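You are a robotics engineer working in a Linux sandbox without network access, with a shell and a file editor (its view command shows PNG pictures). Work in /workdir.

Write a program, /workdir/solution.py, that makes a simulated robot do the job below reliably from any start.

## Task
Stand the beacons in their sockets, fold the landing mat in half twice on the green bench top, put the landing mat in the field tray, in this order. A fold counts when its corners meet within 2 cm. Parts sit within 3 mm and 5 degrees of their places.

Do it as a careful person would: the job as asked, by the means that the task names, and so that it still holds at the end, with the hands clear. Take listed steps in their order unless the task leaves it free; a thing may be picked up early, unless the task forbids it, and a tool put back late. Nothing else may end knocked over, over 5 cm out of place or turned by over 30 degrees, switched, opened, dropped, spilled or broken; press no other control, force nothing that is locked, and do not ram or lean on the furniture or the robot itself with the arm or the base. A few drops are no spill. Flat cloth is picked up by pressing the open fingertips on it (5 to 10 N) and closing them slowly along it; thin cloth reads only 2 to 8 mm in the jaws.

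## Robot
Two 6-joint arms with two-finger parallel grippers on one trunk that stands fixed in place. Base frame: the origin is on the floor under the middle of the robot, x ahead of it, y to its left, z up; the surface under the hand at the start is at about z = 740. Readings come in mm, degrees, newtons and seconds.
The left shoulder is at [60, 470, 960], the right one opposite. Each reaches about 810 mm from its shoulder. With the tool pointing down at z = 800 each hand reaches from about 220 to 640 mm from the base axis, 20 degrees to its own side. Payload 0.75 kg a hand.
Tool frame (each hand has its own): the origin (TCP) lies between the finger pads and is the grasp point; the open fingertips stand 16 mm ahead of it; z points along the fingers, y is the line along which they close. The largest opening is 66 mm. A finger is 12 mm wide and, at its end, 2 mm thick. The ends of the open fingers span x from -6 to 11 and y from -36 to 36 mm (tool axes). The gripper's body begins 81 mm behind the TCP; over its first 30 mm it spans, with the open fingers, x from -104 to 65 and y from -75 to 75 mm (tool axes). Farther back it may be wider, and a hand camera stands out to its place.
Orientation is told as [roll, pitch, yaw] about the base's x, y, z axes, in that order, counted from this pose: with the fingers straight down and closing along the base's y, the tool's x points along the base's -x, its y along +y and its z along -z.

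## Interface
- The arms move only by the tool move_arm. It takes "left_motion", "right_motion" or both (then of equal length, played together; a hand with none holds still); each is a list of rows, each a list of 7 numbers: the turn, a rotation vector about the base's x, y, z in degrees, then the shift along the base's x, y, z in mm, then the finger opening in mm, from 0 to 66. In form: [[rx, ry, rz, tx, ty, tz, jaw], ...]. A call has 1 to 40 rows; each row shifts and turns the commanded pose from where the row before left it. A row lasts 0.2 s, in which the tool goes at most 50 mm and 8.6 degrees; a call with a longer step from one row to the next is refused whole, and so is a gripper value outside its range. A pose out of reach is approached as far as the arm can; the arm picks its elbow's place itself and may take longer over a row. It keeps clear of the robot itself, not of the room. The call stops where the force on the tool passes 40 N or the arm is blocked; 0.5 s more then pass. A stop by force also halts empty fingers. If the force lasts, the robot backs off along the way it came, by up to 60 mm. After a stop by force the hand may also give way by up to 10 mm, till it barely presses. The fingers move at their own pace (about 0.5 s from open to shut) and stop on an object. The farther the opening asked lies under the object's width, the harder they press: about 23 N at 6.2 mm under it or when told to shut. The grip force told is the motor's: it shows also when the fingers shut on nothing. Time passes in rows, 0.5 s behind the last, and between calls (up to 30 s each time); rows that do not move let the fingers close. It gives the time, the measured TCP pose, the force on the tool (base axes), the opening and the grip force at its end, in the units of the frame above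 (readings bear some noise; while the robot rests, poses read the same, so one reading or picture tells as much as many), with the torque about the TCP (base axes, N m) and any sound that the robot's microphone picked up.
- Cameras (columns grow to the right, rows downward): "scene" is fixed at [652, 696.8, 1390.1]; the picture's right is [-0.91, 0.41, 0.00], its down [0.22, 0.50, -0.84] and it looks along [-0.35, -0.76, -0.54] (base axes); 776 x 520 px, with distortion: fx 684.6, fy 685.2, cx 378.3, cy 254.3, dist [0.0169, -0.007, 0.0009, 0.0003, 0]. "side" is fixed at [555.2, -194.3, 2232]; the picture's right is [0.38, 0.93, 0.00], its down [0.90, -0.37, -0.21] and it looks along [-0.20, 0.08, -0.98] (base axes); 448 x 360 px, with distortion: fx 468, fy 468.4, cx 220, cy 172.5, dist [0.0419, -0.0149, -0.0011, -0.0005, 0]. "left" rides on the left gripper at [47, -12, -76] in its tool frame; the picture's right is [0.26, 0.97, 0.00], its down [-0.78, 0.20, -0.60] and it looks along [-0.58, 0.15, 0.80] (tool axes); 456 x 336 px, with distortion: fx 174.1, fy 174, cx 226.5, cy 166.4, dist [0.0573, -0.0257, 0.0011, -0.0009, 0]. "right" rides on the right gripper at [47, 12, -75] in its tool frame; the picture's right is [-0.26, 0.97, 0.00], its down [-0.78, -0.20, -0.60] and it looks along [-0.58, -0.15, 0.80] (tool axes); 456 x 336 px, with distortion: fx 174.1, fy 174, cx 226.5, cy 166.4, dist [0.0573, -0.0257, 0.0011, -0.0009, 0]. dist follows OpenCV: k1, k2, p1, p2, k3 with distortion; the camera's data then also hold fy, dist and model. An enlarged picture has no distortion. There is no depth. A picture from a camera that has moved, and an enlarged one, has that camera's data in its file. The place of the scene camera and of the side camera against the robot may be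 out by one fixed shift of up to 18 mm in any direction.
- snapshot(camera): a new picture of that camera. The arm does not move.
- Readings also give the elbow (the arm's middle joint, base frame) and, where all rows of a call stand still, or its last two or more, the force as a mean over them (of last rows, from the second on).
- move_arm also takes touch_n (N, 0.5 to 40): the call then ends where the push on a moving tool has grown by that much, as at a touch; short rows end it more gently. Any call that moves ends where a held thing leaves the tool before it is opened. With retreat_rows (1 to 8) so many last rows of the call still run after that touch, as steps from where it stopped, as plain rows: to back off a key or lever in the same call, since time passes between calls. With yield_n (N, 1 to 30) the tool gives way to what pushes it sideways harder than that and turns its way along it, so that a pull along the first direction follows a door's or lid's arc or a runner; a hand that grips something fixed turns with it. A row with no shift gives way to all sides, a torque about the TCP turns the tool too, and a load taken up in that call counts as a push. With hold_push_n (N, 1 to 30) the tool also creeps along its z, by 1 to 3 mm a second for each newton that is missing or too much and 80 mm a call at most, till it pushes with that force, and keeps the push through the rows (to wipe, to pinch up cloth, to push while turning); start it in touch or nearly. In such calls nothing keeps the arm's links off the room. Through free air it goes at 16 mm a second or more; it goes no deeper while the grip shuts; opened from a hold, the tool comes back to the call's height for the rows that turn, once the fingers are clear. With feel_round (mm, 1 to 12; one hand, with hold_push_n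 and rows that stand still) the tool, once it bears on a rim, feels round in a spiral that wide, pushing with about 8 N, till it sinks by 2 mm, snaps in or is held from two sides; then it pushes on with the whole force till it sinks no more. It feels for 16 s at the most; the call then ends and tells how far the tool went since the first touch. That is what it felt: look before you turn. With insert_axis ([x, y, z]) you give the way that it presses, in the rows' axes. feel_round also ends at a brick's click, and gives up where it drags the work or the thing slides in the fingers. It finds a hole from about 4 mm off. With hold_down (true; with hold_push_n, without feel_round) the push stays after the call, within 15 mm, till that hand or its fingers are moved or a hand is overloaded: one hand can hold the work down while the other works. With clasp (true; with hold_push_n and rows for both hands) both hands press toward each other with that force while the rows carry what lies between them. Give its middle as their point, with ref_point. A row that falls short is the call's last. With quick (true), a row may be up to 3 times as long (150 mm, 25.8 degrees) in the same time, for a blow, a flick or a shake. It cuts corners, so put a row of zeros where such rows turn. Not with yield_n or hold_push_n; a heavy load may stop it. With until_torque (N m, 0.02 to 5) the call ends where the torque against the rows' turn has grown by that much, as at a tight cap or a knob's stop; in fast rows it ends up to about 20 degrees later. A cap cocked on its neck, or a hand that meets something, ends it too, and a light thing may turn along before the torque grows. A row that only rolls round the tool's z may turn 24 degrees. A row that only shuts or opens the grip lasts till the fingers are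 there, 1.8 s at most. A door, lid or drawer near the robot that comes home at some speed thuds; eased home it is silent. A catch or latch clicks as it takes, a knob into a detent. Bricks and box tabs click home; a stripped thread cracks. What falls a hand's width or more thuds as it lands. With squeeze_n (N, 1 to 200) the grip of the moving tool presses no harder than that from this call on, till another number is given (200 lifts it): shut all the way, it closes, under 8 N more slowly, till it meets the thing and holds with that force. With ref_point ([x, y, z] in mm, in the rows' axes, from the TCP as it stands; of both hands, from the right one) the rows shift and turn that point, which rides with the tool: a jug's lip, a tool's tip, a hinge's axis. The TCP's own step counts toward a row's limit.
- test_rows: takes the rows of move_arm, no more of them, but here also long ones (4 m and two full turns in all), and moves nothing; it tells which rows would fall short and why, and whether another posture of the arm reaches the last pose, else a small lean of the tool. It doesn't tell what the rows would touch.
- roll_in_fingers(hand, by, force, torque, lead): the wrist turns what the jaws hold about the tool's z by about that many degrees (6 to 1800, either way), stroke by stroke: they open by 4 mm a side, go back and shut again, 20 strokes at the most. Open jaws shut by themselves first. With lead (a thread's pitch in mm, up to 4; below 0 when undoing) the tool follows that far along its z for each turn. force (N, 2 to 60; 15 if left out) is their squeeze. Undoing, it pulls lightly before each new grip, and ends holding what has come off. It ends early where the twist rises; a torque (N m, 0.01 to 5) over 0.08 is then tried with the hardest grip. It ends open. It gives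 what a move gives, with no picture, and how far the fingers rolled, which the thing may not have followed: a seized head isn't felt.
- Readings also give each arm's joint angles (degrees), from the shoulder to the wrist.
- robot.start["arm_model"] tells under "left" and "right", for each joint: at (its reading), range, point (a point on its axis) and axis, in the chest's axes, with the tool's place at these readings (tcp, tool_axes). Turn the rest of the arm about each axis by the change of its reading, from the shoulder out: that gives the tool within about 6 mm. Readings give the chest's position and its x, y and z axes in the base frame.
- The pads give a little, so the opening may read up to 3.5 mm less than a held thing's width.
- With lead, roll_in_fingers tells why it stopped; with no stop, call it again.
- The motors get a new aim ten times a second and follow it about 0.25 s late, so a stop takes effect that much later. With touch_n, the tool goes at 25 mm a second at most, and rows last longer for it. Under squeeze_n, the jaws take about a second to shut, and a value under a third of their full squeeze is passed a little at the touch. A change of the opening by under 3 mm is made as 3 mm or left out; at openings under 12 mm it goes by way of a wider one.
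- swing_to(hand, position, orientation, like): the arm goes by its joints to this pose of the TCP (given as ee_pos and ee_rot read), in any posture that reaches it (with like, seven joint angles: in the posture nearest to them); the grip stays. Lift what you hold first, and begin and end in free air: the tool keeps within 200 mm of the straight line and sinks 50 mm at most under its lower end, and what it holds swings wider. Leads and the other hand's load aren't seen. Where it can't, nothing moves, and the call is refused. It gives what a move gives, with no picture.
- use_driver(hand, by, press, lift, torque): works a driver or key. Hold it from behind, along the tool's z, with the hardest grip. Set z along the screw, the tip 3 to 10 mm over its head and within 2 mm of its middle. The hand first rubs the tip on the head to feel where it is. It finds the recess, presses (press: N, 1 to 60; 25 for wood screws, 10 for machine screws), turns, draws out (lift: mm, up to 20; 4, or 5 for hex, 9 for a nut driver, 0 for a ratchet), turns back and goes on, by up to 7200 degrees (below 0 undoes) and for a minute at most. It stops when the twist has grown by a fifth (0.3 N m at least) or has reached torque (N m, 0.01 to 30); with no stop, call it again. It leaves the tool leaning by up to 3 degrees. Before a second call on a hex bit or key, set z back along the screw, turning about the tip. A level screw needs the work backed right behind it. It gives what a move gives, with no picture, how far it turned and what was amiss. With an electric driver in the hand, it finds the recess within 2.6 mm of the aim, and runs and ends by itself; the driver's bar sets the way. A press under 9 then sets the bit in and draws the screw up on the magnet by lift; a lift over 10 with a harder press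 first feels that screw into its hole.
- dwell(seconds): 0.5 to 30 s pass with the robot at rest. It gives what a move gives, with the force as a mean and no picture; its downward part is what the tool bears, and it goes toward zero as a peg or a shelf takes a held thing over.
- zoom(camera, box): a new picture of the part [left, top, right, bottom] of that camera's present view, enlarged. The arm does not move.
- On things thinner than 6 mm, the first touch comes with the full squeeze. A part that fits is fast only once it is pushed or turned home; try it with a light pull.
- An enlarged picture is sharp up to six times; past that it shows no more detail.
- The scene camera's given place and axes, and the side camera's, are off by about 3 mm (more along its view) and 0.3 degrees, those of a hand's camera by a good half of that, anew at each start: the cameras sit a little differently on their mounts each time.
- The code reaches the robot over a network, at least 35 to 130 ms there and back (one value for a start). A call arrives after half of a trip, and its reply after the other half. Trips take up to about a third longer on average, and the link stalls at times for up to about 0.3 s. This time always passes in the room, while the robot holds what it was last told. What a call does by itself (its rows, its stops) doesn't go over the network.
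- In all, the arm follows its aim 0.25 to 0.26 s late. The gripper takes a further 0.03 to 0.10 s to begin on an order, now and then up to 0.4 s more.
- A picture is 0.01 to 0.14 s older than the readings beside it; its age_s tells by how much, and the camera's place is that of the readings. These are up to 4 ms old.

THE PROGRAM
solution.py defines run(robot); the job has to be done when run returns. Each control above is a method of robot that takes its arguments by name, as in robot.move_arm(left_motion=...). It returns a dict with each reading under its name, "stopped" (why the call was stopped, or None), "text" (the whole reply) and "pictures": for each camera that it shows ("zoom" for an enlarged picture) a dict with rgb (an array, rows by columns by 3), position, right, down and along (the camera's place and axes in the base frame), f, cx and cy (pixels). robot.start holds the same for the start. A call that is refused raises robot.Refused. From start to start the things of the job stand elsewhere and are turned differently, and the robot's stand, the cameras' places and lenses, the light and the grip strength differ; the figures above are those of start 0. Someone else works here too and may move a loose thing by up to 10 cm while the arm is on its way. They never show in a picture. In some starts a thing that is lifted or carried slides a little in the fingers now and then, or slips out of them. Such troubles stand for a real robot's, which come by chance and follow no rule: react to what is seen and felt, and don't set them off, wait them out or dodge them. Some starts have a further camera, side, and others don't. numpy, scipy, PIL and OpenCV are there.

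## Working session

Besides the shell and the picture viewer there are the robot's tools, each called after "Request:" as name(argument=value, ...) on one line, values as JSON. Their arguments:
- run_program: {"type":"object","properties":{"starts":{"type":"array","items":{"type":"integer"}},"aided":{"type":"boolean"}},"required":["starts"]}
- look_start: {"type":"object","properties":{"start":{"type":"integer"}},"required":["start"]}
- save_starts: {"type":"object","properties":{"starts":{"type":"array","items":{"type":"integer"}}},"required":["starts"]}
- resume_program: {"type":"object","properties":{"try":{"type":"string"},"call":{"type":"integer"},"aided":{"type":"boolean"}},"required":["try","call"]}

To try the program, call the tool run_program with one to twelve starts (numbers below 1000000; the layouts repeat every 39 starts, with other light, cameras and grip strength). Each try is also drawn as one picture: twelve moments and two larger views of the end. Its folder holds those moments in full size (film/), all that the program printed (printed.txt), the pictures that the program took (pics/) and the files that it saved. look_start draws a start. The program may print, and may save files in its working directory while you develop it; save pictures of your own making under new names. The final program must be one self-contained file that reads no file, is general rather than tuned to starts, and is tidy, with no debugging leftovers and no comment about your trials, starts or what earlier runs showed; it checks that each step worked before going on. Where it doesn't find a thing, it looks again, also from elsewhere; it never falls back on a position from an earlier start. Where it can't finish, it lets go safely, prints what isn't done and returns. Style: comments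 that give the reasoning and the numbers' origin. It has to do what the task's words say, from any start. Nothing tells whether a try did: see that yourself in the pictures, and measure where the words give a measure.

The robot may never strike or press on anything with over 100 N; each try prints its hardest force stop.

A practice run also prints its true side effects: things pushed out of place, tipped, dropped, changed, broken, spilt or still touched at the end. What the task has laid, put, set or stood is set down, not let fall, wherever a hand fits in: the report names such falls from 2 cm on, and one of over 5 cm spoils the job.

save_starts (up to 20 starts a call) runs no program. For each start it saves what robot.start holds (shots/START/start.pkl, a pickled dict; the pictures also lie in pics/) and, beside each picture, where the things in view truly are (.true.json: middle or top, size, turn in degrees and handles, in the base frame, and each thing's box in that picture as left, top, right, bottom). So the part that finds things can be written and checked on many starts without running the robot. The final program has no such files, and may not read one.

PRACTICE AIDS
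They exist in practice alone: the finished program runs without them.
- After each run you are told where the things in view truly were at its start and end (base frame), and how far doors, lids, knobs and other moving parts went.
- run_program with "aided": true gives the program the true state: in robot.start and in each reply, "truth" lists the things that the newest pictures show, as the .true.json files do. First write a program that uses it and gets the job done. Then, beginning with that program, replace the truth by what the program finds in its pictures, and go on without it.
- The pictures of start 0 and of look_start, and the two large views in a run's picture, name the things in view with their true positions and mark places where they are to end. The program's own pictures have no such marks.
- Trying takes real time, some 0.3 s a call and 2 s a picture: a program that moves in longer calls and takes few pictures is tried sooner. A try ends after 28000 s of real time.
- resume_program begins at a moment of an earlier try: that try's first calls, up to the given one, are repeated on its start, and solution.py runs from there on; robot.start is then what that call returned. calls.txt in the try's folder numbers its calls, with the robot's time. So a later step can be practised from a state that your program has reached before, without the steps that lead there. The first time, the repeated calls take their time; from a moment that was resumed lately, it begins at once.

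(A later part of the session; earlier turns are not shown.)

```bash
cd /workdir && cat src/25_mat.py src/30_rig.py src/35_room.py; cat dev/e28.py; ls src dev
```

```text
# ---------------------------------------------------------------- the mat in a plan

MAT = 360.0      # the mat's side and the width of its dark hem, measured in enlarged pictures
HEM = 8.0


class Corner(NamedTuple):
    """A corner of the mat's outline: its tip and the directions of its two edges. Seen from the
    tip, `port` is the edge on the left."""
    tip: np.ndarray
    port: np.ndarray
    starboard: np.ndarray

    @property
    def inward(self):
        return unit(self.port + self.starboard)


class Mat:
    """The mat's outline in a plan: the largest orange patch with its print and its hem."""

    def __init__(self, plan):
        self.plan = plan
        self.outline = None
        count, labels, stats, _ = cv2.connectedComponentsWithStats(
            morph(morph(plan.masks[ORANGE], cv2.MORPH_OPEN, 1), cv2.MORPH_CLOSE, 12).astype(np.uint8))
        if count < 2 or stats[1:, cv2.CC_STAT_AREA].max() < 2000:
            return
        cloth = labels == 1 + stats[1:, cv2.CC_STAT_AREA].argmax()
        # At a square corner the hem reaches 1.4 times its width beyond the orange.
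        hem = morph(cloth, cv2.MORPH_DILATE, int(1.5 * HEM) + 2) & ~plan.masks[GREEN] & ~plan.masks[AMBER] & plan.known
        rim = max(cv2.findContours(morph(cloth | hem, cv2.MORPH_OPEN, 1).astype(np.uint8), cv2.RETR_EXTERNAL,
                                   cv2.CHAIN_APPROX_NONE)[0], key=cv2.contourArea)
        if cv2.contourArea(rim, True) < 0:
            rim = rim[::-1]
        self.mask = cv2.fillPoly(np.zeros(cloth.shape, np.uint8), [rim], 1) > 0
        self.outline = rim[:, 0] + plan.low     # counterclockwise
        self.area = float(self.mask.sum())
        self.middle = np.argwhere(self.mask).mean(0)[::-1] + plan.low
        self.whole = not (morph(self.mask, cv2.MORPH_DILATE, 4) & ~plan.known).any()

    def corners(self):
        """The four corners of the largest quadrilateral in the outline, counterclockwise."""
        hull = np.sort(cv2.convexHull(self.outline.astype(np.float32), returnPoints=False)[:, 0])
        points = self.outline[hull]
        best, picked = -1.0, None
        for i in range(len(points)):
            for j in range(i + 2, len(points)):
                height = (points - points[i]) @ left_of(points[j] - points[i])
                if np.ptp(height) > best:
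                    best, picked = np.ptp(height), (i, j, height.argmin(), height.argmax())
        return [self.corner_at(hull[k]) for k in sorted(picked)]

    def corner_at(self, index):
        n = len(self.outline)
        tip = self.outline[index]
        edges = []
        for sense in (-1, 1):
            run = self.outline[(index + sense * np.arange(1, 70)) % n]
            run = run[(norm(run - tip) > 6) & (norm(run - tip) < 50)]
            edges.append(unit(run.mean(0) - tip) if len(run) else unit(self.middle - tip))
        return Corner(tip.astype(float), *edges)


# ---------------------------------------------------------------- the robot

SIDES = ("left", "right")
OUTWARD = {"left": 1, "right": -1}
LOST = "the held thing left the tool"      # two reasons for which the robot ends a call
SHORT = "out of reach"


class Trouble(Exception):
    """A step did not work; the text says which."""


class Rig:
    """The arms and cameras. Poses given to it and taken from it are true poses in the frame of
    the main fixed camera; it keeps, for each hand, how far the readings lie from those."""

    def __init__(self, robot):
        self.robot = robot
        self.readings = robot.start
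        pictures = robot.start["pictures"]
        if "scene" not in pictures: pictures = {n: robot.snapshot(camera=n)["pictures"][n] for n in ("side", "scene")}  #DEV
        if "clock" not in robot.start: self.readings = robot.dwell(seconds=0.5)  #DEV
        self.fixed = {name: View(pictures[name]) for name in ("side", "scene") if name in pictures}
        self.fixed_fits = {}
        self.jaw = dict.fromkeys(SIDES, WIDE)
        self.error = {side: Pose(np.zeros(3), np.eye(3)) for side in SIDES}
        self.located = dict.fromkeys(SIDES, False)

    def read_pose(self, side):
        R = Rotation.from_euler("xyz", self.readings[side + "_ee_rot"], degrees=True).as_matrix() @ FINGERS_DOWN
        return Pose(np.array(self.readings[side + "_ee_pos"], float), R)

    def pose(self, side):
        read, error = self.read_pose(side), self.error[side]
        return Pose(read.p + error.p, error.R @ read.R)

    def tips(self, side):
        pose = self.pose(side)
        return pose.p + TIP * pose.R[:, 2]

    def opening(self, side):
        return self.readings[side + "_opening"]

    def play(self, rows, **options):
        """One call of move_arm with rows of (turn, shift, jaw) for each hand; returns why it ended early."""
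        motions = {side + "_motion": [[*map(float, w), *map(float, d), float(jaw)] for w, d, jaw in some]
                   for side, some in rows.items()}
        self.readings = self.robot.move_arm(**motions, **options)
        for side, some in rows.items():
            self.jaw[side] = some[-1][2]
        log_move(self, rows, options)  #DEV
        return self.readings["stopped"] or next((why for why in (LOST, SHORT) if why in self.readings["text"]), None)

    def follow(self, paths, step=40.0, jaws=None, again=0, **options):
        """Move the hands together through lists of poses, `step` mm a row at the most. Rows are
        reckoned from the measured pose, so the joints' lag does not pile up. A pose out of reach
        ends the robot's call; the path then goes on with the next one. In free air the path may
        be taken up `again` after a stop: a stretched arm's force reading jumps now and then."""
        last = {side: self.pose(side) for side in paths}
        rows, leg_of_row = {side: [] for side in paths}, []
        jaws = {**self.jaw, **(jaws or {})}
        for number, goals in enumerate(zip(*paths.values())):
            legs = {side: (turn_vector(goal.R @ last[side].R.T), goal.p - last[side].p)
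                    for side, goal in zip(paths, goals)}
            count = int(max(max(norm(w) / 8.0, norm(d) / step) for w, d in legs.values())) + 1
            for side, (w, d) in legs.items():
                rows[side] += [(w / count, d / count, jaws[side])] * count
            leg_of_row += [number] * count
            last = dict(zip(paths, goals))
        for first in range(0, len(leg_of_row), 40):
            why = self.play({side: some[first:first + 40] for side, some in rows.items()}, **options)
            if why == SHORT or why and again:
                row = re.search(r"row (\d+)", self.readings["text"])
                leg = leg_of_row[min(first + (int(row.group(1)) if row else 40), len(leg_of_row)) - 1]
                rest = {side: path[leg + (why == SHORT):] for side, path in paths.items()}
                return self.follow(rest, step, jaws, again - (why != SHORT), **options)
            if why:
                return why
        return None

    def go(self, goals, **options):
        return self.follow({side: [goal] for side, goal in goals.items()}, **options)

    def go_apart(self, goals, **options):
        """Both hands to new poses, well apart while they turn."""
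        wide = {side: np.array([0.0, 90.0 * OUTWARD[side], 0.0]) for side in SIDES}
        return self.follow({side: [self.pose(side).shifted(wide[side]), goal.shifted(wide[side]), goal]
                            for side, goal in goals.items()}, step=48.0, **options)

    def settle(self, goals, within=1.5, degrees=0.5, tries=3):
        """Joint friction leaves the tool short of its aim; repeating the rest closes in on it."""
        for _ in range(tries):
            off = {side: goal for side, goal in goals.items()
                   if norm(goal.p - self.pose(side).p) > within
                   or norm(turn_vector(goal.R @ self.pose(side).R.T)) > degrees}
            if not off or self.go(off):
                break

    def set_jaws(self, jaws, **options):
        return self.play({side: [(np.zeros(3), np.zeros(3), jaw)] for side, jaw in jaws.items()}, **options)

    def hold_still(self, sides, rows, **options):
        return self.play({side: [(np.zeros(3), np.zeros(3), self.jaw[side])] * rows for side in sides}, **options)

    def rise(self, sides, height, step=25.0):
        """Straight up until the fingertips are that high over the bench. After a press the command
        lies up to 30 mm under the tool, and a call ends when something comes off the fingers, so
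        one move may not get there."""
        goals = {side: self.pose(side).shifted((BENCH + height - self.tips(side)[2]) * UP) for side in sides}
        for _ in range(4):
            low = {side: goal for side, goal in goals.items() if self.pose(side).p[2] < goal.p[2] - 3 - height / 8}
            if not low:
                break
            self.go(low, step=step)

    def lift(self, sides, by, step=25.0):
        self.rise(sides, min(self.tips(side)[2] for side in sides) - BENCH + by, step)

    def park(self, sides=SIDES):
        """Straight up, then out beside the shoulders, where the arms hide nothing on the bench."""
        for _ in range(3):
            paths = {}
            for side in sides:
                now, out = self.pose(side), np.sign(SHOULDER[side][1])
                goal = Pose(np.array([235.0, 625.0 * out, 1050.0]), tool_axes(0))
                if norm(goal.p - now.p) > 40:
                    up = now.shifted(UP * max(0.0, 900.0 - now.p[2]))
                    via = Pose(np.array([340.0, 420.0 * out, 1030.0]), goal.R) if now.p[1] * out < 420 else goal
                    paths[side] = [up, via, goal]
            if paths:
                self.follow(paths, step=48.0)

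    def balls(self, sides=SIDES):
        return np.vstack([arm_balls(side, self.pose(side)) for side in sides])

    def fixed_view(self, name, around=None):
        """A new picture from a fixed camera, enlarged on the points `around` if given."""
        if around is None:
            reply = self.robot.snapshot(camera=name)
            view = View(reply["pictures"][name], name)
        else:
            whole = self.fixed[name]
            uv = np.clip(whole.project(around), 0, whole.size)
            half = np.clip((np.ptp(uv, axis=0) / whole.size).max(), 1 / 6, 1) * whole.size / 2
            middle = np.clip((uv.min(0) + uv.max(0)) / 2, half, whole.size - half)
            reply = self.robot.zoom(camera=name, box=[int(x) for x in (*(middle - half), *(middle + half))])
            view = View(reply["pictures"]["zoom"], name)
        log_truth(reply)  #DEV
        if name in self.fixed_fits:
            fit = self.fixed_fits[name]
            view.correct(turn(fit.turn), fit.shift, view.eye)
        view.blind = arm_shadow(view, self.balls())
        return view

    def hand_view(self, side, marks=None, load=None):
        """A new picture from a hand's camera, and the fit that places it among the marks. A good
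        fit renews the hand's error: readings are off by up to 6 degrees and, with the fixed
        camera's own shift, 20 mm; from pose to pose that changes by about 1.5 degrees and 4 mm."""
        reply = self.robot.snapshot(camera=side)
        view = View(reply["pictures"][side], side)
        log_truth(reply)  #DEV
        read, error = self.read_pose(side), self.error[side]
        shadow = finger_shadow(view, read, self.opening(side))
        view.correct(error.R, error.p, read.p)
        view.blind = shadow | arm_shadow(view, self.balls([s for s in SIDES if s != side]))
        if marks is None:
            return view, None
        if load is not None:
            view.blind |= shadow_of(view, load)
        pivot, doubt = read.p + error.p, (1.5, 4.0) if self.located[side] else (4.0, 10.0)
        fit = locate(view, marks, pivot, doubt)
        if fit.met.sum() < 0.6 * fit.in_sight.sum():     # perhaps caught on the wrong edges
            others = [locate(view, marks, pivot, doubt, first=first) for first in doubt[0] * np.r_[np.eye(3), -np.eye(3)]]
            fit = max([fit] + others, key=lambda f: f.met.sum())
        good = fit.met.sum() >= max(20, 0.3 * fit.in_sight.sum())
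        if good:
            view.correct(turn(fit.turn), fit.shift, pivot)
            self.error[side] = Pose(error.p + fit.shift, turn(fit.turn) @ error.R)
            self.located[side] = True
        log_fit(self, side + ('' if good else '_BAD'), view, marks, fit)  #DEV
        return view, fit if good else None


# ---------------------------------------------------------------- what lies where

def box(low, high, z=BENCH):
    return np.array([(x, y, z) for x in (low[0], high[0]) for y in (low[1], high[1])], float)


class Room:
    """What the cameras last showed of the bench, the tray, the beacons and the mat."""

    def __init__(self, rig):
        self.rig = rig
        self.main = next(iter(rig.fixed))
        self.bench = self.cloth = np.zeros((0, 7))
        self.tray, self.beacons = None, []

    @property
    def marks(self):
        return np.vstack([self.bench, self.cloth] + ([self.tray.marks()] if self.tray else []))

    def forget_mat(self):
        """Once the mat has been touched, its old edges would mislead the hands' cameras."""
        self.cloth = self.cloth[:0]

    def survey(self):
        rig = self.rig
        rig.park()
        whole = rig.fixed_view(self.main)
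        self.bench = bench_marks(whole)
        self.cloth = edge_marks(whole, ORANGE, 9.0)
        for name in rig.fixed:
            if name != self.main:
                other = rig.fixed_view(name)
                rig.fixed_fits[name] = locate(other, self.marks, other.eye, (0.5, 15.0), (20, 12, 8, 5, 4))
                other.correct(turn(rig.fixed_fits[name].turn), rig.fixed_fits[name].shift, other.eye)  #DEV
                log_fit(rig, name, other, self.marks, rig.fixed_fits[name])  #DEV
        self.look_at_tray()

    def views_of(self, low, high, marks):
        """Pictures of a part of the bench, one after another for as long as more are asked for:
        from the fixed cameras, then from the right hand held high over it."""
        for name in self.rig.fixed:
            yield self.rig.fixed_view(name, box(low, high))
        for y in (-480.0, -250.0):
            self.rig.go({"right": Pose(np.array([340.0, y, 1040.0]), tool_axes(0, -15))}, step=48.0)
            yield self.rig.hand_view("right", marks)[0]

    def look_at_tray(self):
        low, high = (150, -800), (600, -150)
        for view in self.views_of(low, high, np.vstack([self.bench, self.cloth])):
            tray = find_tray(view, low, high)
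            if tray and view.name in self.rig.fixed:
                view = self.rig.fixed_view(view.name, box(tray.middle - 200, tray.middle + 160))
            tray = tray and fit_tray(view, tray)
            if tray:
                self.tray = tray
                say('tray', view.name, rnd(tray.origin, 1), rnd(heading_of(tray.ahead), 1))  #DEV
                return
        raise Trouble("the field tray was not found")

    def look_at_beacons(self):
        self.beacons = []
        for view in self.views_of((170, -800), (800, 100), self.marks):
            for foot in find_domes(view):
                if all(norm(foot - other) > 30 for other in self.beacons):
                    fitted = fit_dome(view, foot + 4 * UP * self.tray.covers(foot), 0.5)
                    self.beacons.append(foot if fitted is None else fitted)
            if len(self.beacons) >= 3:
                break
        say('beacons', rnd(self.beacons))  #DEV

    def free_spot(self, near):
        """The place on bare bench, 55 mm from everything, that is nearest to `near`."""
        low, high = near - 200, near + 200
        plan = Plan([self.rig.fixed_view(name, box(low, high)) for name in self.rig.fixed], low, high)
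        spots = np.argwhere(morph(plan.masks[GREEN] | ~plan.known, cv2.MORPH_ERODE, 55))[:, ::-1] + plan.low
        spots = spots[(spots[:, 0] > 280) & ~self.tray.covers(spots, 55)]
        return at_height(spots[norm(spots - near).argmin()] if len(spots) else near, BENCH)

    def look_at_mat(self, low=(150, -250), high=(800, 600)):
        views = [self.rig.fixed_view(name, box(low, high)) for name in self.rig.fixed]
        self.cloth = edge_marks(views[0], ORANGE, 9.0)
        mat = Mat(Plan(views, low, high))
        if mat.outline is not None: save_plan('mat', mat.plan, [mat.outline], [c.tip for c in mat.corners()]); say('mat', rnd([c.tip for c in mat.corners()]), 'area %.2f' % (mat.area / MAT**2), mat.whole)  #DEV
        return mat
STARTS = [1, 17, 3, 6, 7, 20, 11, 14, 16, 19, 24, 33]
def run(robot):
    try: job(robot)
    except Trouble as t: say('GAVE UP', t); print('GAVE UP', t)
def job(robot):
    n = STARTS.index(which(robot)); DEV['quiet'] = True
    DEV['offset'] = (38, 58, 76)[n % 3]; DEV['tab'], DEV['over'] = ((15, 28), (23, 33))[n // 3 % 2]; DEV['dip'] = 40; DEV['slack'] = (8, 22)[n // 6]
    DEV['side'], DEV['stow'] = (('far', 36.0), ('far', 50.0), ('open', 64.0), ('far', 36.0))[n % 4]
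    say('VAR', *(DEV[k] for k in ('offset', 'tab', 'slack', 'side', 'stow')))
    rig = Rig(robot); room = Room(rig); room.survey(); set_frame(room, room.look_at_mat())
    Beacons(rig, room).run(); say('BEACONS done', rig.readings['clock'])
    f = Folding(rig, room)
    f.fold_once()
    strip = f.look((200, -150), (580, 380)); t = own(); dev_state(rig, 'F1', (270, -90), (510, 330))
    say('FOLD1 err', rnd(t[0] - t[3]), rnd(t[1] - t[2]), 'open', opened())
    f.fold_again(strip)
    def look(tag, low=(200, -200), high=(580, 450)):
        packet = f.look(low, high); c = packet.middle; dev_state(rig, tag, c - 125, c + 125); report(tag + '='); return packet
    packet = look('F2')
    if spread(own()) > 70: raise Trouble('fold 2')
    f.hand_over(packet); packet = look('MOVED', (200, -200), (580, 200))
    f.stow(packet); c = room.tray.middle; look('IN', c - 140, c + 140)
dev:
after.py
base0.py
c0.py
c1.py
cam.py
camerr.py
col.py
dec.py
e1.py
e10.py
e11.py
e12.py
e13.py
e14.py
e15.py
e16.py
e17.py
e18.py
e19.py
e2.py
e20.py
e21.py
e22.py
e23.py
e24.py
e25.py
e26.py
e27.py
e28.py
e3.py
e4.py
e5.py
e6.py
e7.py
e8.py
e9.py
f2.py
g1.py
h.py
ir.py
kin.py
kv.py
last.sh
lib.py
m.py
mock.py
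mont.py
old_55_iron.py
old_60.py
old_60_027.py
old_60_028.py
old_60_029.py
old_60_030.py
old_60_035.py
old_60_036.py
old_60_037.py
old_60_038.py
old_60_039.py
old_60_040.py
old_60_midlift.py
p1.py
pio.py
reg.py
search.py
study.py
summ.py
t_b.py
t_kit.py
t_ly.py
t_ly2.py
t_mat.py
t_tray.py
tidy0.py
vis0.py
wb.py

src:
05_dev.py
10_geometry.py
20_vision.py
22_kit.py
25_mat.py
30_rig.py
35_room.py
40_beacons.py
50_pinch.py
60_fold.py
```

```bash
cd /workdir && sed -n '/def end_holds/,$p' dev/old_60_030.py; cat dev/e22.py; echo ------; sed -n '/def squeeze/,/def stow/p' dev/old_60_028.py; cat dev/e20.py
```

```text
    def end_holds(self, strip):
        """The strip is only 155 mm wide. The right hand stands on its open corner; the left leans
        in from the robot's side to the crease, as far as it takes to clear the right."""
        corners = sorted((c.tip for c in strip.corners()), key=lambda p: p[1])
        (crease, pair), far_end = sorted(corners[:2], key=lambda p: p[0]), corners[2:]
        lengthwise = unit(sum(far_end) - crease - pair)
        across = -left_of(lengthwise)

        def holds(left, right):
            return {"left": Hold(crease + 15 * across, across, lengthwise, 0.0, left, DEV['jaws2'], outside=3.0),
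                    "right": Hold(pair, across, lengthwise, -15.0, right, DEV['jaws2'], outside=3.0)}

        def margin(holds):
            poses = {side: hold.pose() for side, hold in holds.items()}
            return min(gap_between(*poses.values()) - 10, stand_clearance(poses["left"]),
                       *(reach_to_spare(*item) + 5 for item in poses.items()), 16)

        holds = max((holds(left, right) for right in range(0, -21, -4) for left in range(16, 43, 2)), key=margin)
        say('F2 holds', rnd([h.edge for h in holds.values()]), [h.lean for h in holds.values()], 'gap', rnd(gap_between(holds["left"].pose(), holds["right"].pose())), 'spare', rnd([reach_to_spare(s, holds[s].pose()) for s in SIDES]), 'stand', rnd(stand_clearance(holds['left'].pose())))  #DEV
        return holds

    def fold_again(self, strip):
        """The right hand cannot reach the strip's left end, so the strip is first drawn to the right."""
        rig = self.rig
        holds = self.end_holds(strip)
        rig.go({side: hold.pose(130).shifted([0, 110 * OUTWARD[side], 0]) for side, hold in holds.items()}, step=48.0)
        DEV['down'] = True  #DEV
        holds = self.pincher.take(holds)
        DEV['down'] = False; brief(rig, 'EASED', 'right')  #DEV
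        hold, grip = holds["right"], rig.tips("right")[:2]
        offsets = {"left": 0.985 * (rig.tips("left")[:2] - grip), "right": 0.0}

        def both(point, height):
            return {side: reaching(side, at_height(point + offsets[side], BENCH + height),
                                   tool_axes(heading_of(hold.along), holds[side].lean), sideways=True) for side in SIDES}

        drawn = grip - (grip[1] + 168) * hold.inward
        self.move([both((grip + drawn) / 2, 60), both(drawn, 120)], step=20.0)
        dev_state(rig, 'DRAWN', hands=['right'])  #DEV
        targets = {"right": (drawn + 215 * hold.inward - hold.inset * hold.along, hold.inward + hold.along)}
        self.fold_over(targets, MAT - 8 - hold.bite,
                       lambda back, height: both(targets["right"][0] + hold.inset * hold.along - back * hold.inward, height))

    def squeeze(self, tip, inward, by, floor=BENCH, sides=SIDES):
        """With the outer finger on a corner that stands out, close the fingers by `by`."""
        rig, jaws = self.rig, float(np.clip(by + 12, 46, 62))
        options = [(side, Hold(tip + jaws / 2 * inward, sense * left_of(inward), inward, 0.0, jaws=jaws, floor=floor, on_edge=False).within_reach(side))
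                   for side in sides for sense in (1, -1) if sense * left_of(inward) @ unit(tip - SHOULDER[side][:2]) > -0.3]
        side, hold = min(options, key=lambda o: abs(o[1].lean) + 20 * max(0, 18 - reach_to_spare(o[0], o[1].pose())))
        self.pincher.level(self.pincher.come_down({side: hold}))
        brief(rig, 'DOWN %s %s %.0f' % (side, rnd(inward, 2), jaws), side)  #DEV
        rest = max(jaws - by, 12.0)
        rig.play({side: [(np.zeros(3), np.zeros(3), jaw) for jaw in (*np.arange(jaws - 4, rest + 2, -4), rest, rest, rest)]},
                 hold_push_n=PUSH, insert_axis=DOWN)
        brief(rig, 'SHUT %.0f' % rig.opening(side), side)  #DEV
        rig.rise([side], 70, 20.0)
        self.room.forget_mat()

    # ---- into the tray

    def stow(self, packet, outward):
        """Taken by its last crease, the packet trails with its layers in place."""
        rig, room = self.rig, self.room
        corners = sorted((c.tip for c in packet.corners()), key=lambda p: p @ outward)
        near, far = sorted(corners[:2], key=lambda p: -p @ left_of(outward))
        along = way(heading_of(outward) - 90 + np.clip(wrap(heading_of(far - near) - heading_of(outward) + 90), -25, 25))
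        inward = left_of(along)
        depth = (np.mean(corners[2:], 0) - (near + far) / 2) @ inward
        room.look_at_tray()
        self.pincher.take({"right": Hold((near + far) / 2, along, inward, 0.0, jaws=DEV['sjaws'], tilt=0.0, outside=6.0).within_reach("right")}, level=False)
        tray = room.tray

        def at(left, height):
            return {"right": tips_at(at_height(tray.middle + left * left_of(tray.ahead), BENCH + height), tool_axes(heading_of(tray.ahead)))}

        end = -(depth / 2 + 5)
        dev_state(rig, 'SPINE')  #DEV
        rig.rise(["right"], 25)
        if DEV['over'] > 50: self.move([at(235, 30), at(160, 58), at(0, 58), at(end + 15, 38)], step=15.0)
        else: self.move([at(200, 20), at(150, 44), at(90, 44), at(40, 26), at(end + 15, 22)], step=15.0)
        rig.settle(at(end, 16), within=3, degrees=2)
        rig.set_jaws({"right": 20})
        rig.rise(["right"], 90, 20.0)
STARTS = [1, 17, 3, 6, 7, 20, 11, 14, 16, 19, 24, 33]
def run(robot):
    try: job(robot)
    except Trouble as t: say('GAVE UP', t); print('GAVE UP', t)
def job(robot):
    n = STARTS.index(which(robot)); DEV['quiet'] = True
    DEV['jaws1'] = 54.0; DEV['inset'] = (13.0, 9.0)[n // 6]; DEV['sjaws'] = 32.0; DEV['over'] = (58, 44)[n // 2 % 2]
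    DEV['low'], DEV['flop'], DEV['wipe'] = ((9, 12, 36), (4, 18, 48))[n % 2]
    DEV['jaws2'] = (66.0, 56.0)[n // 3 % 2]
    second = ((11, 14, 40), (6, 22, 54), (9, 3, 0))[n % 3]
    say('VAR inset', DEV['inset'], 'low', DEV['low'], 'jaws2', DEV['jaws2'], 'second', second, 'over', DEV['over'])
    rig = Rig(robot); room = Room(rig); room.survey(); set_frame(room, room.look_at_mat())
    Beacons(rig, room).run(); say('BEACONS done', rig.readings['clock'])
    f = Folding(rig, room)
    f.fold_once()
    strip = f.look((200, -200), (600, 320)); t = own(); dev_state(rig, 'F1', (270, -140), (490, 250))
    say('FOLD1 err', rnd(t[0] - t[3]), rnd(t[1] - t[2]), 'open', opened())
    DEV['low'], DEV['flop'], DEV['wipe'] = second
    f.fold_again(strip)
    def look(tag, low=(200, -260), high=(560, 200)):
        packet = f.look(low, high); c = packet.outline.mean(0); dev_state(rig, tag, c - 110, c + 110); report(tag + '='); return packet
    packet = look('F2')
    if spread(own()) > 80: raise Trouble('fold 2')
    f.stow(packet, way(90)); c = room.tray.middle; look('IN', c - 140, c + 140)
------
    def squeeze(self, side, tip, inward, by, floor=BENCH):
        """With the outer finger on a corner that stands out, close the fingers by `by`."""
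        rig, jaws = self.rig, 46.0
        ahead = way(heading_of(tip - SHOULDER[side][:2]))
        along = left_of(inward) * np.sign(left_of(inward) @ ahead)
        hold = Hold(tip + (jaws / 2 + 3) * inward, along, inward, 0.0, jaws=jaws, floor=floor, on_edge=False).within_reach(side)
        self.pincher.level(self.pincher.come_down({side: hold}))
        brief(rig, 'DOWN', side)  #DEV
        rest = max(jaws - by, 12.0)
        rig.play({side: [(np.zeros(3), np.zeros(3), jaw) for jaw in (*np.arange(jaws - 4, rest, -4), rest, rest, rest)]},
                 hold_push_n=PUSH, insert_axis=DOWN)
        brief(rig, 'SHUT %.0f' % rig.opening(side), side)  #DEV
        rig.rise([side], 70, 20.0)
        self.room.forget_mat()

    # ---- into the tray

    def stow(self, packet):
STARTS = [1, 17, 3, 6, 7, 20, 11, 14, 16, 19, 24, 33]
def run(robot):
    try: job(robot)
    except Trouble as t: say('GAVE UP', t); print('GAVE UP', t)
def job(robot):
    n = STARTS.index(which(robot)); DEV['quiet'] = True
    DEV['beyond'] = dict(left=-5, right=9); DEV['sjaws'] = 36.0
    DEV['jaws2'], DEV['outside2'] = ((54.0, -8.0), (66.0, -8.0), (66.0, 3.0))[n % 3]; DEV['back2'] = n // 3 % 2 == 0
    DEV['flop2'] = 0; DEV['jig'] = (50, 65)[n // 6]
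    say('VAR', DEV['jaws2'], DEV['outside2'], 'back' if DEV['back2'] else 'plain', DEV['jig'])
    rig = Rig(robot); room = Room(rig); room.survey(); set_frame(room, room.look_at_mat())
    Beacons(rig, room).run(); say('BEACONS done', rig.readings['clock'])
    f = Folding(rig, room)
    f.fold_once()
    strip = f.look((180, -300), (560, 200)); t = own(); dev_state(rig, 'F1', (250, -250), (470, 130))
    say('FOLD1 err', rnd(t[0] - t[3]), rnd(t[1] - t[2]), 'open', opened())
    f.fold_again(strip)
    def look(tag, low=(190, -200), high=(540, 220)):
        packet = f.look(low, high); c = own()[:, :2].mean(0) - 40; dev_state(rig, tag, c - 100, c + 100); report(tag + '='); return packet
    packet = look('F2'); say('F2 rel tips', rnd(own() - [*DEV['tips']['right'][:2], 0]))
    if spread(own()) > 80: raise Trouble('fold 2')
    for k in range(2):
        t = own()[:, :2]
        if spread(own()) <= 18: break
        i, j = max(itertools.permutations(range(4), 2), key=lambda p: norm(t[p[0]] - t[p[1]]) + 0.01 * (t[p[0]] - t[p[1]]).sum())
        u = unit(t[j] - t[i]); say('S', i, j, rnd(t[i]), rnd(u, 2))
        f.squeeze('left', t[i] - 3 * way(45) - 3 * u, u, 1.3 * norm(t[i] - t[j])); packet = look('S%d' % k)
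    f.stow(packet); c = room.tray.middle; look('IN', c - 140, c + 140)
    f.square_up(own()[:, :2].mean(0)); look('JIG', c - 140, c + 140); room.look_at_tray()
```

```bash
cd /workdir; cat dev/kv.py; cat dev/mock.py; ls runs/030_start1 | head -80
```

```text
#!/usr/bin/env python3
"""kv.py ncols width view_index pkl... -> view/a.png (view_index may be a comma list; pN = plan of view N)"""
import sys, pickle, cv2, numpy as np, os
exec(open('/workdir/dev/lib.py').read())
def load(f):
    d = pickle.load(open(f, 'rb')); vs = []
    for w in d['views']:
        v = View.__new__(View); v.__dict__.update(w); vs.append(v)
    d['views'] = vs; return d
if __name__ == '__main__':
    nc, w, idx = int(sys.argv[1]), int(sys.argv[2]), sys.argv[3].split(','); ims = []
    for f in sys.argv[4:]:
        d = load(f)
        for i in idx:
            if i[0] == 'p':
                v = d['views'][int(i[1:])]; o = d['own'][:, :2]; c = (o.min(0) + o.max(0)) / 2; h = np.array([max(130, np.ptp(o[:, 0]) / 2 + 50), max(130, np.ptp(o[:, 1]) / 2 + 40)])
                if 'fold1' in f: c[0] += 70
                if 'fold2' in f or 'gath' in f or 'end' in f: c += [60, -60]
                P = Plan([v], c - h, c + h); im = np.clip(P.rgb, 0, 255).astype(np.uint8)
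                for k, p in enumerate(o): cv2.circle(im, tuple(int(x) for x in p - P.low), 2, [(0, 0, 255), (0, 255, 255), (255, 0, 255), (255, 255, 0)][k], -1)
                im = np.ascontiguousarray(im.transpose(1, 0, 2)[::-1, ::-1])
            else: im = d['views'][int(i)].rgb
            im = cv2.resize(im[..., ::-1], (w, int(im.shape[0] * w / im.shape[1])), interpolation=cv2.INTER_AREA if w < im.shape[1] else cv2.INTER_CUBIC)
            cv2.putText(im, f.split('/')[-2].split('start')[-1] + ' ' + os.path.basename(f)[:-4], (3, 14), 0, 0.45, (0, 255, 255), 1); ims.append(im)
    H = max(i.shape[0] for i in ims); ims = [np.pad(i, ((0, H - i.shape[0]), (0, 0), (0, 0))) for i in ims]
    while len(ims) % nc: ims.append(np.zeros_like(ims[0]))
    cv2.imwrite('/workdir/view/a.png', np.vstack([np.hstack(ims[r:r + nc]) for r in range(0, len(ims), nc)]))
"""Dry run of the cloth code on an ideal robot with drawn pictures: catches typos only."""
import sys, os, pickle, numpy as np
os.makedirs('/tmp/mock', exist_ok=True); os.chdir('/tmp/mock'); os.system('rm -f *')
exec(open('/workdir/solution.py').read())
st = pickle.load(open('/workdir/shots/1/start.pkl', 'rb'))
SH = dict(flat=[(301, 219), (331, -110), (660, -80), (630, 250)], strip=[(318, 292), (318, -53), (473, -53), (473, 292)], drag=[(308, 558), (308, 213), (463, 213), (463, 558)], packet=[(308, 385), (308, 213), (463, 213), (463, 385)], moved=[(308, 66), (308, -106), (463, -106), (463, 66)])
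class Fake:
    class Refused(Exception): pass
    def __init__(s):
        s.start = dict(st); s.r = {k: v for k, v in st.items() if k != 'pictures'}; s.shape = 'flat'; s.start['truth'] = s.truth(); s.tq = 0
        s.cam = {}
        for h in SIDES:
            p, R = s.pose(h); c = st['pictures'][h]
            s.cam[h] = R.T @ (np.array(c['position']) - p), np.array([c[k] for k in ('right', 'down', 'along')]) @ R
    def truth(s):
        q = SH[s.shape]; q = q if s.shape == 'flat' else [q[0], q[1], q[1], q[0]] if s.shape in ('strip', 'drag') else [q[1]] * 4
        return [dict(name='landing mat', own_corners=[[*p, 740] for p in q], top_z=750, lies_open=.5)]
    def pose(s, h): return np.array(s.r[h + '_ee_pos'], float), Rotation.from_euler('xyz', s.r[h + '_ee_rot'], degrees=True).as_matrix() @ FINGERS_DOWN
    def move_arm(s, left_motion=None, right_motion=None, **o):
        assert left_motion is None or right_motion is None or len(left_motion) == len(right_motion)
        for h, rows in zip(SIDES, (left_motion, right_motion)):
            if rows is None: continue
            assert 1 <= len(rows) <= 40; p, R = s.pose(h)
            for r in rows:
                assert norm(r[:3]) <= 8.6 and norm(r[3:6]) <= 50 and 0 <= r[6] <= 66, r
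                p = p + r[3:6]; R = turn(r[:3]) @ R
            if 'hold_push_n' in o: p[2] = 740 - 16 * R[2, 2]
            w = np.array(rows[0][:3]); s.r[h + '_torque'] = list(-0.4 * unit(w) * (R[:, 2] @ np.cross(unit(w), UP) < 0))
            s.r[h + '_ee_pos'] = list(p); s.r[h + '_ee_rot'] = list(Rotation.from_matrix(R @ FINGERS_DOWN).as_euler('xyz', degrees=True))
            s.r[h + '_opening'] = max(rows[-1][6], 1.7); s.r[h + '_finger_force'] = 16; n = len(rows)
        s.r['clock'] += 0.2 * n + 0.5
        if left_motion and right_motion and s.r['left_opening'] < 2:
            if s.shape == 'flat' and s.r['left_ee_pos'][2] > 1000: s.shape = 'strip'
        y = s.r['left_ee_pos'][1]
        if s.shape == 'strip' and 'hold_push_n' in o and y > 400: s.shape = 'drag'
        if s.shape == 'drag' and s.r['left_opening'] < 2 and y < 260: s.shape = 'packet'
        if s.shape == 'packet' and 'hold_push_n' in o and y < 0: s.shape = 'moved'
        return dict(s.r, stopped=None, text='')
    def dwell(s, seconds): return dict(s.r, stopped=None, text='')
    def draw(s, c):
        v = View(c); w, h = v.size; u, t = np.meshgrid(np.arange(w * 1.), np.arange(h * 1.)); P = v.on_plane(np.c_[u.ravel(), t.ravel()])[:, :2]
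        q = np.array(SH[s.shape], float); d = np.min([(P - a) @ left_of(unit(b - a)) for a, b in zip(q, np.roll(q, -1, 0))], 0)
        im = np.where((d > 8)[:, None], [230, 105, 50], np.where((d > 0)[:, None], [60, 60, 62], np.where((P[:, 1] < 530)[:, None], [90, 125, 108], [120, 110, 100])))
        return dict(c, rgb=im.reshape(h, w, 3).astype(np.uint8))
    def snapshot(s, camera):
        c = dict(st['pictures'][camera])
        if camera in SIDES:
            p, R = s.pose(camera); c['position'] = p + R @ s.cam[camera][0]; c['right'], c['down'], c['along'] = s.cam[camera][1] @ R.T
        return dict(pictures={camera: s.draw(c)}, truth=s.truth())
    def zoom(s, camera, box):
        c = dict(st['pictures'][camera]); k = c['rgb'].shape[1] / (box[2] - box[0]); c.update(f=c['f'] * k, fy=c['f'] * k, cx=(c['cx'] - box[0]) * k, cy=(c['cy'] - box[1]) * k, dist=[0] * 5)
        return dict(pictures={'zoom': s.draw(c)}, truth=s.truth())
def survey(self): self.rig.park(); self.rig.fixed_view(self.main); self.tray = Tray(np.array([273., -445]), way(0))
Room.survey = survey; Room.look_at_tray = lambda self: None; Beacons.run = lambda self: None; Beacons.check = lambda self: None
if 'STARTS' in globals():
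    for n in map(int, sys.argv[1:] or [0]):
        which = lambda robot: STARTS[n]; run(Fake())
else: run(Fake())
calls.txt
d001_fit_scene.png
d002_mat.png
d003_fit_right.png
d004_fit_right_BAD.png
d005_fit_right_BAD.png
d006_fit_right.png
d007_fit_right.png
d008_fit_right.png
d009_fit_right.png
d010_fit_right.png
d011_fit_right.png
d012_fit_right.png
d013_fit_right.png
d014_fit_right.png
d015_fit_right.png
d016_fit_right.png
d017_fit_right.png
d018_fit_right.png
d019_fit_right.png
d020_fit_right.png
d021_fit_right.png
d022_fit_right.png
d023_fit_right.png
d024_fit_right.png
d025_fit_right.png
d026_fit_right.png
d027_fit_right.png
d028_fit_right.png
d029_fit_right.png
d030_fit_right.png
d031_fit_right.png
d032_fit_right_BAD.png
d033_fit_right_BAD.png
d034_fit_right_BAD.png
d035_fit_right_BAD.png
d036_fit_right_BAD.png
d037_fit_right_BAD.png
d038_fit_right_BAD.png
d039_fit_right_BAD.png
d040_fit_right_BAD.png
d041_fit_right_BAD.png
d042_fit_right_BAD.png
d043_fit_right_BAD.png
d044_fit_right.png
d045_fit_right_BAD.png
d046_fit_right_BAD.png
d047_fit_right_BAD.png
d048_fit_right_BAD.png
d049_fit_right_BAD.png
d050_fit_right_BAD.png
d051_fit_right_BAD.png
d052_fit_right_BAD.png
d053_fit_right_BAD.png
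d054_fit_right_BAD.png
d055_fit_right_BAD.png
d056_fit_right_BAD.png
d057_fit_right_BAD.png
d058_fit_right_BAD.png
d059_fit_right_BAD.png
d060_fit_right_BAD.png
d061_fit_right_BAD.png
d062_fit_right_BAD.png
d063_fit_right_BAD.png
d064_fit_right_BAD.png
d065_fit_right_BAD.png
d066_fit_right_BAD.png
d067_fit_right_BAD.png
d068_fit_right_BAD.png
d069_fit_right_BAD.png
d070_fit_right_BAD.png
d071_fit_right_BAD.png
d072_fit_right_BAD.png
d073_fit_right_BAD.png
d074_fit_right_BAD.png
d075_fit_right_BAD.png
d076_fit_right_BAD.png
d077_fit_right_BAD.png
d078_fit_right_BAD.png
d079_fit_right_BAD.png
```

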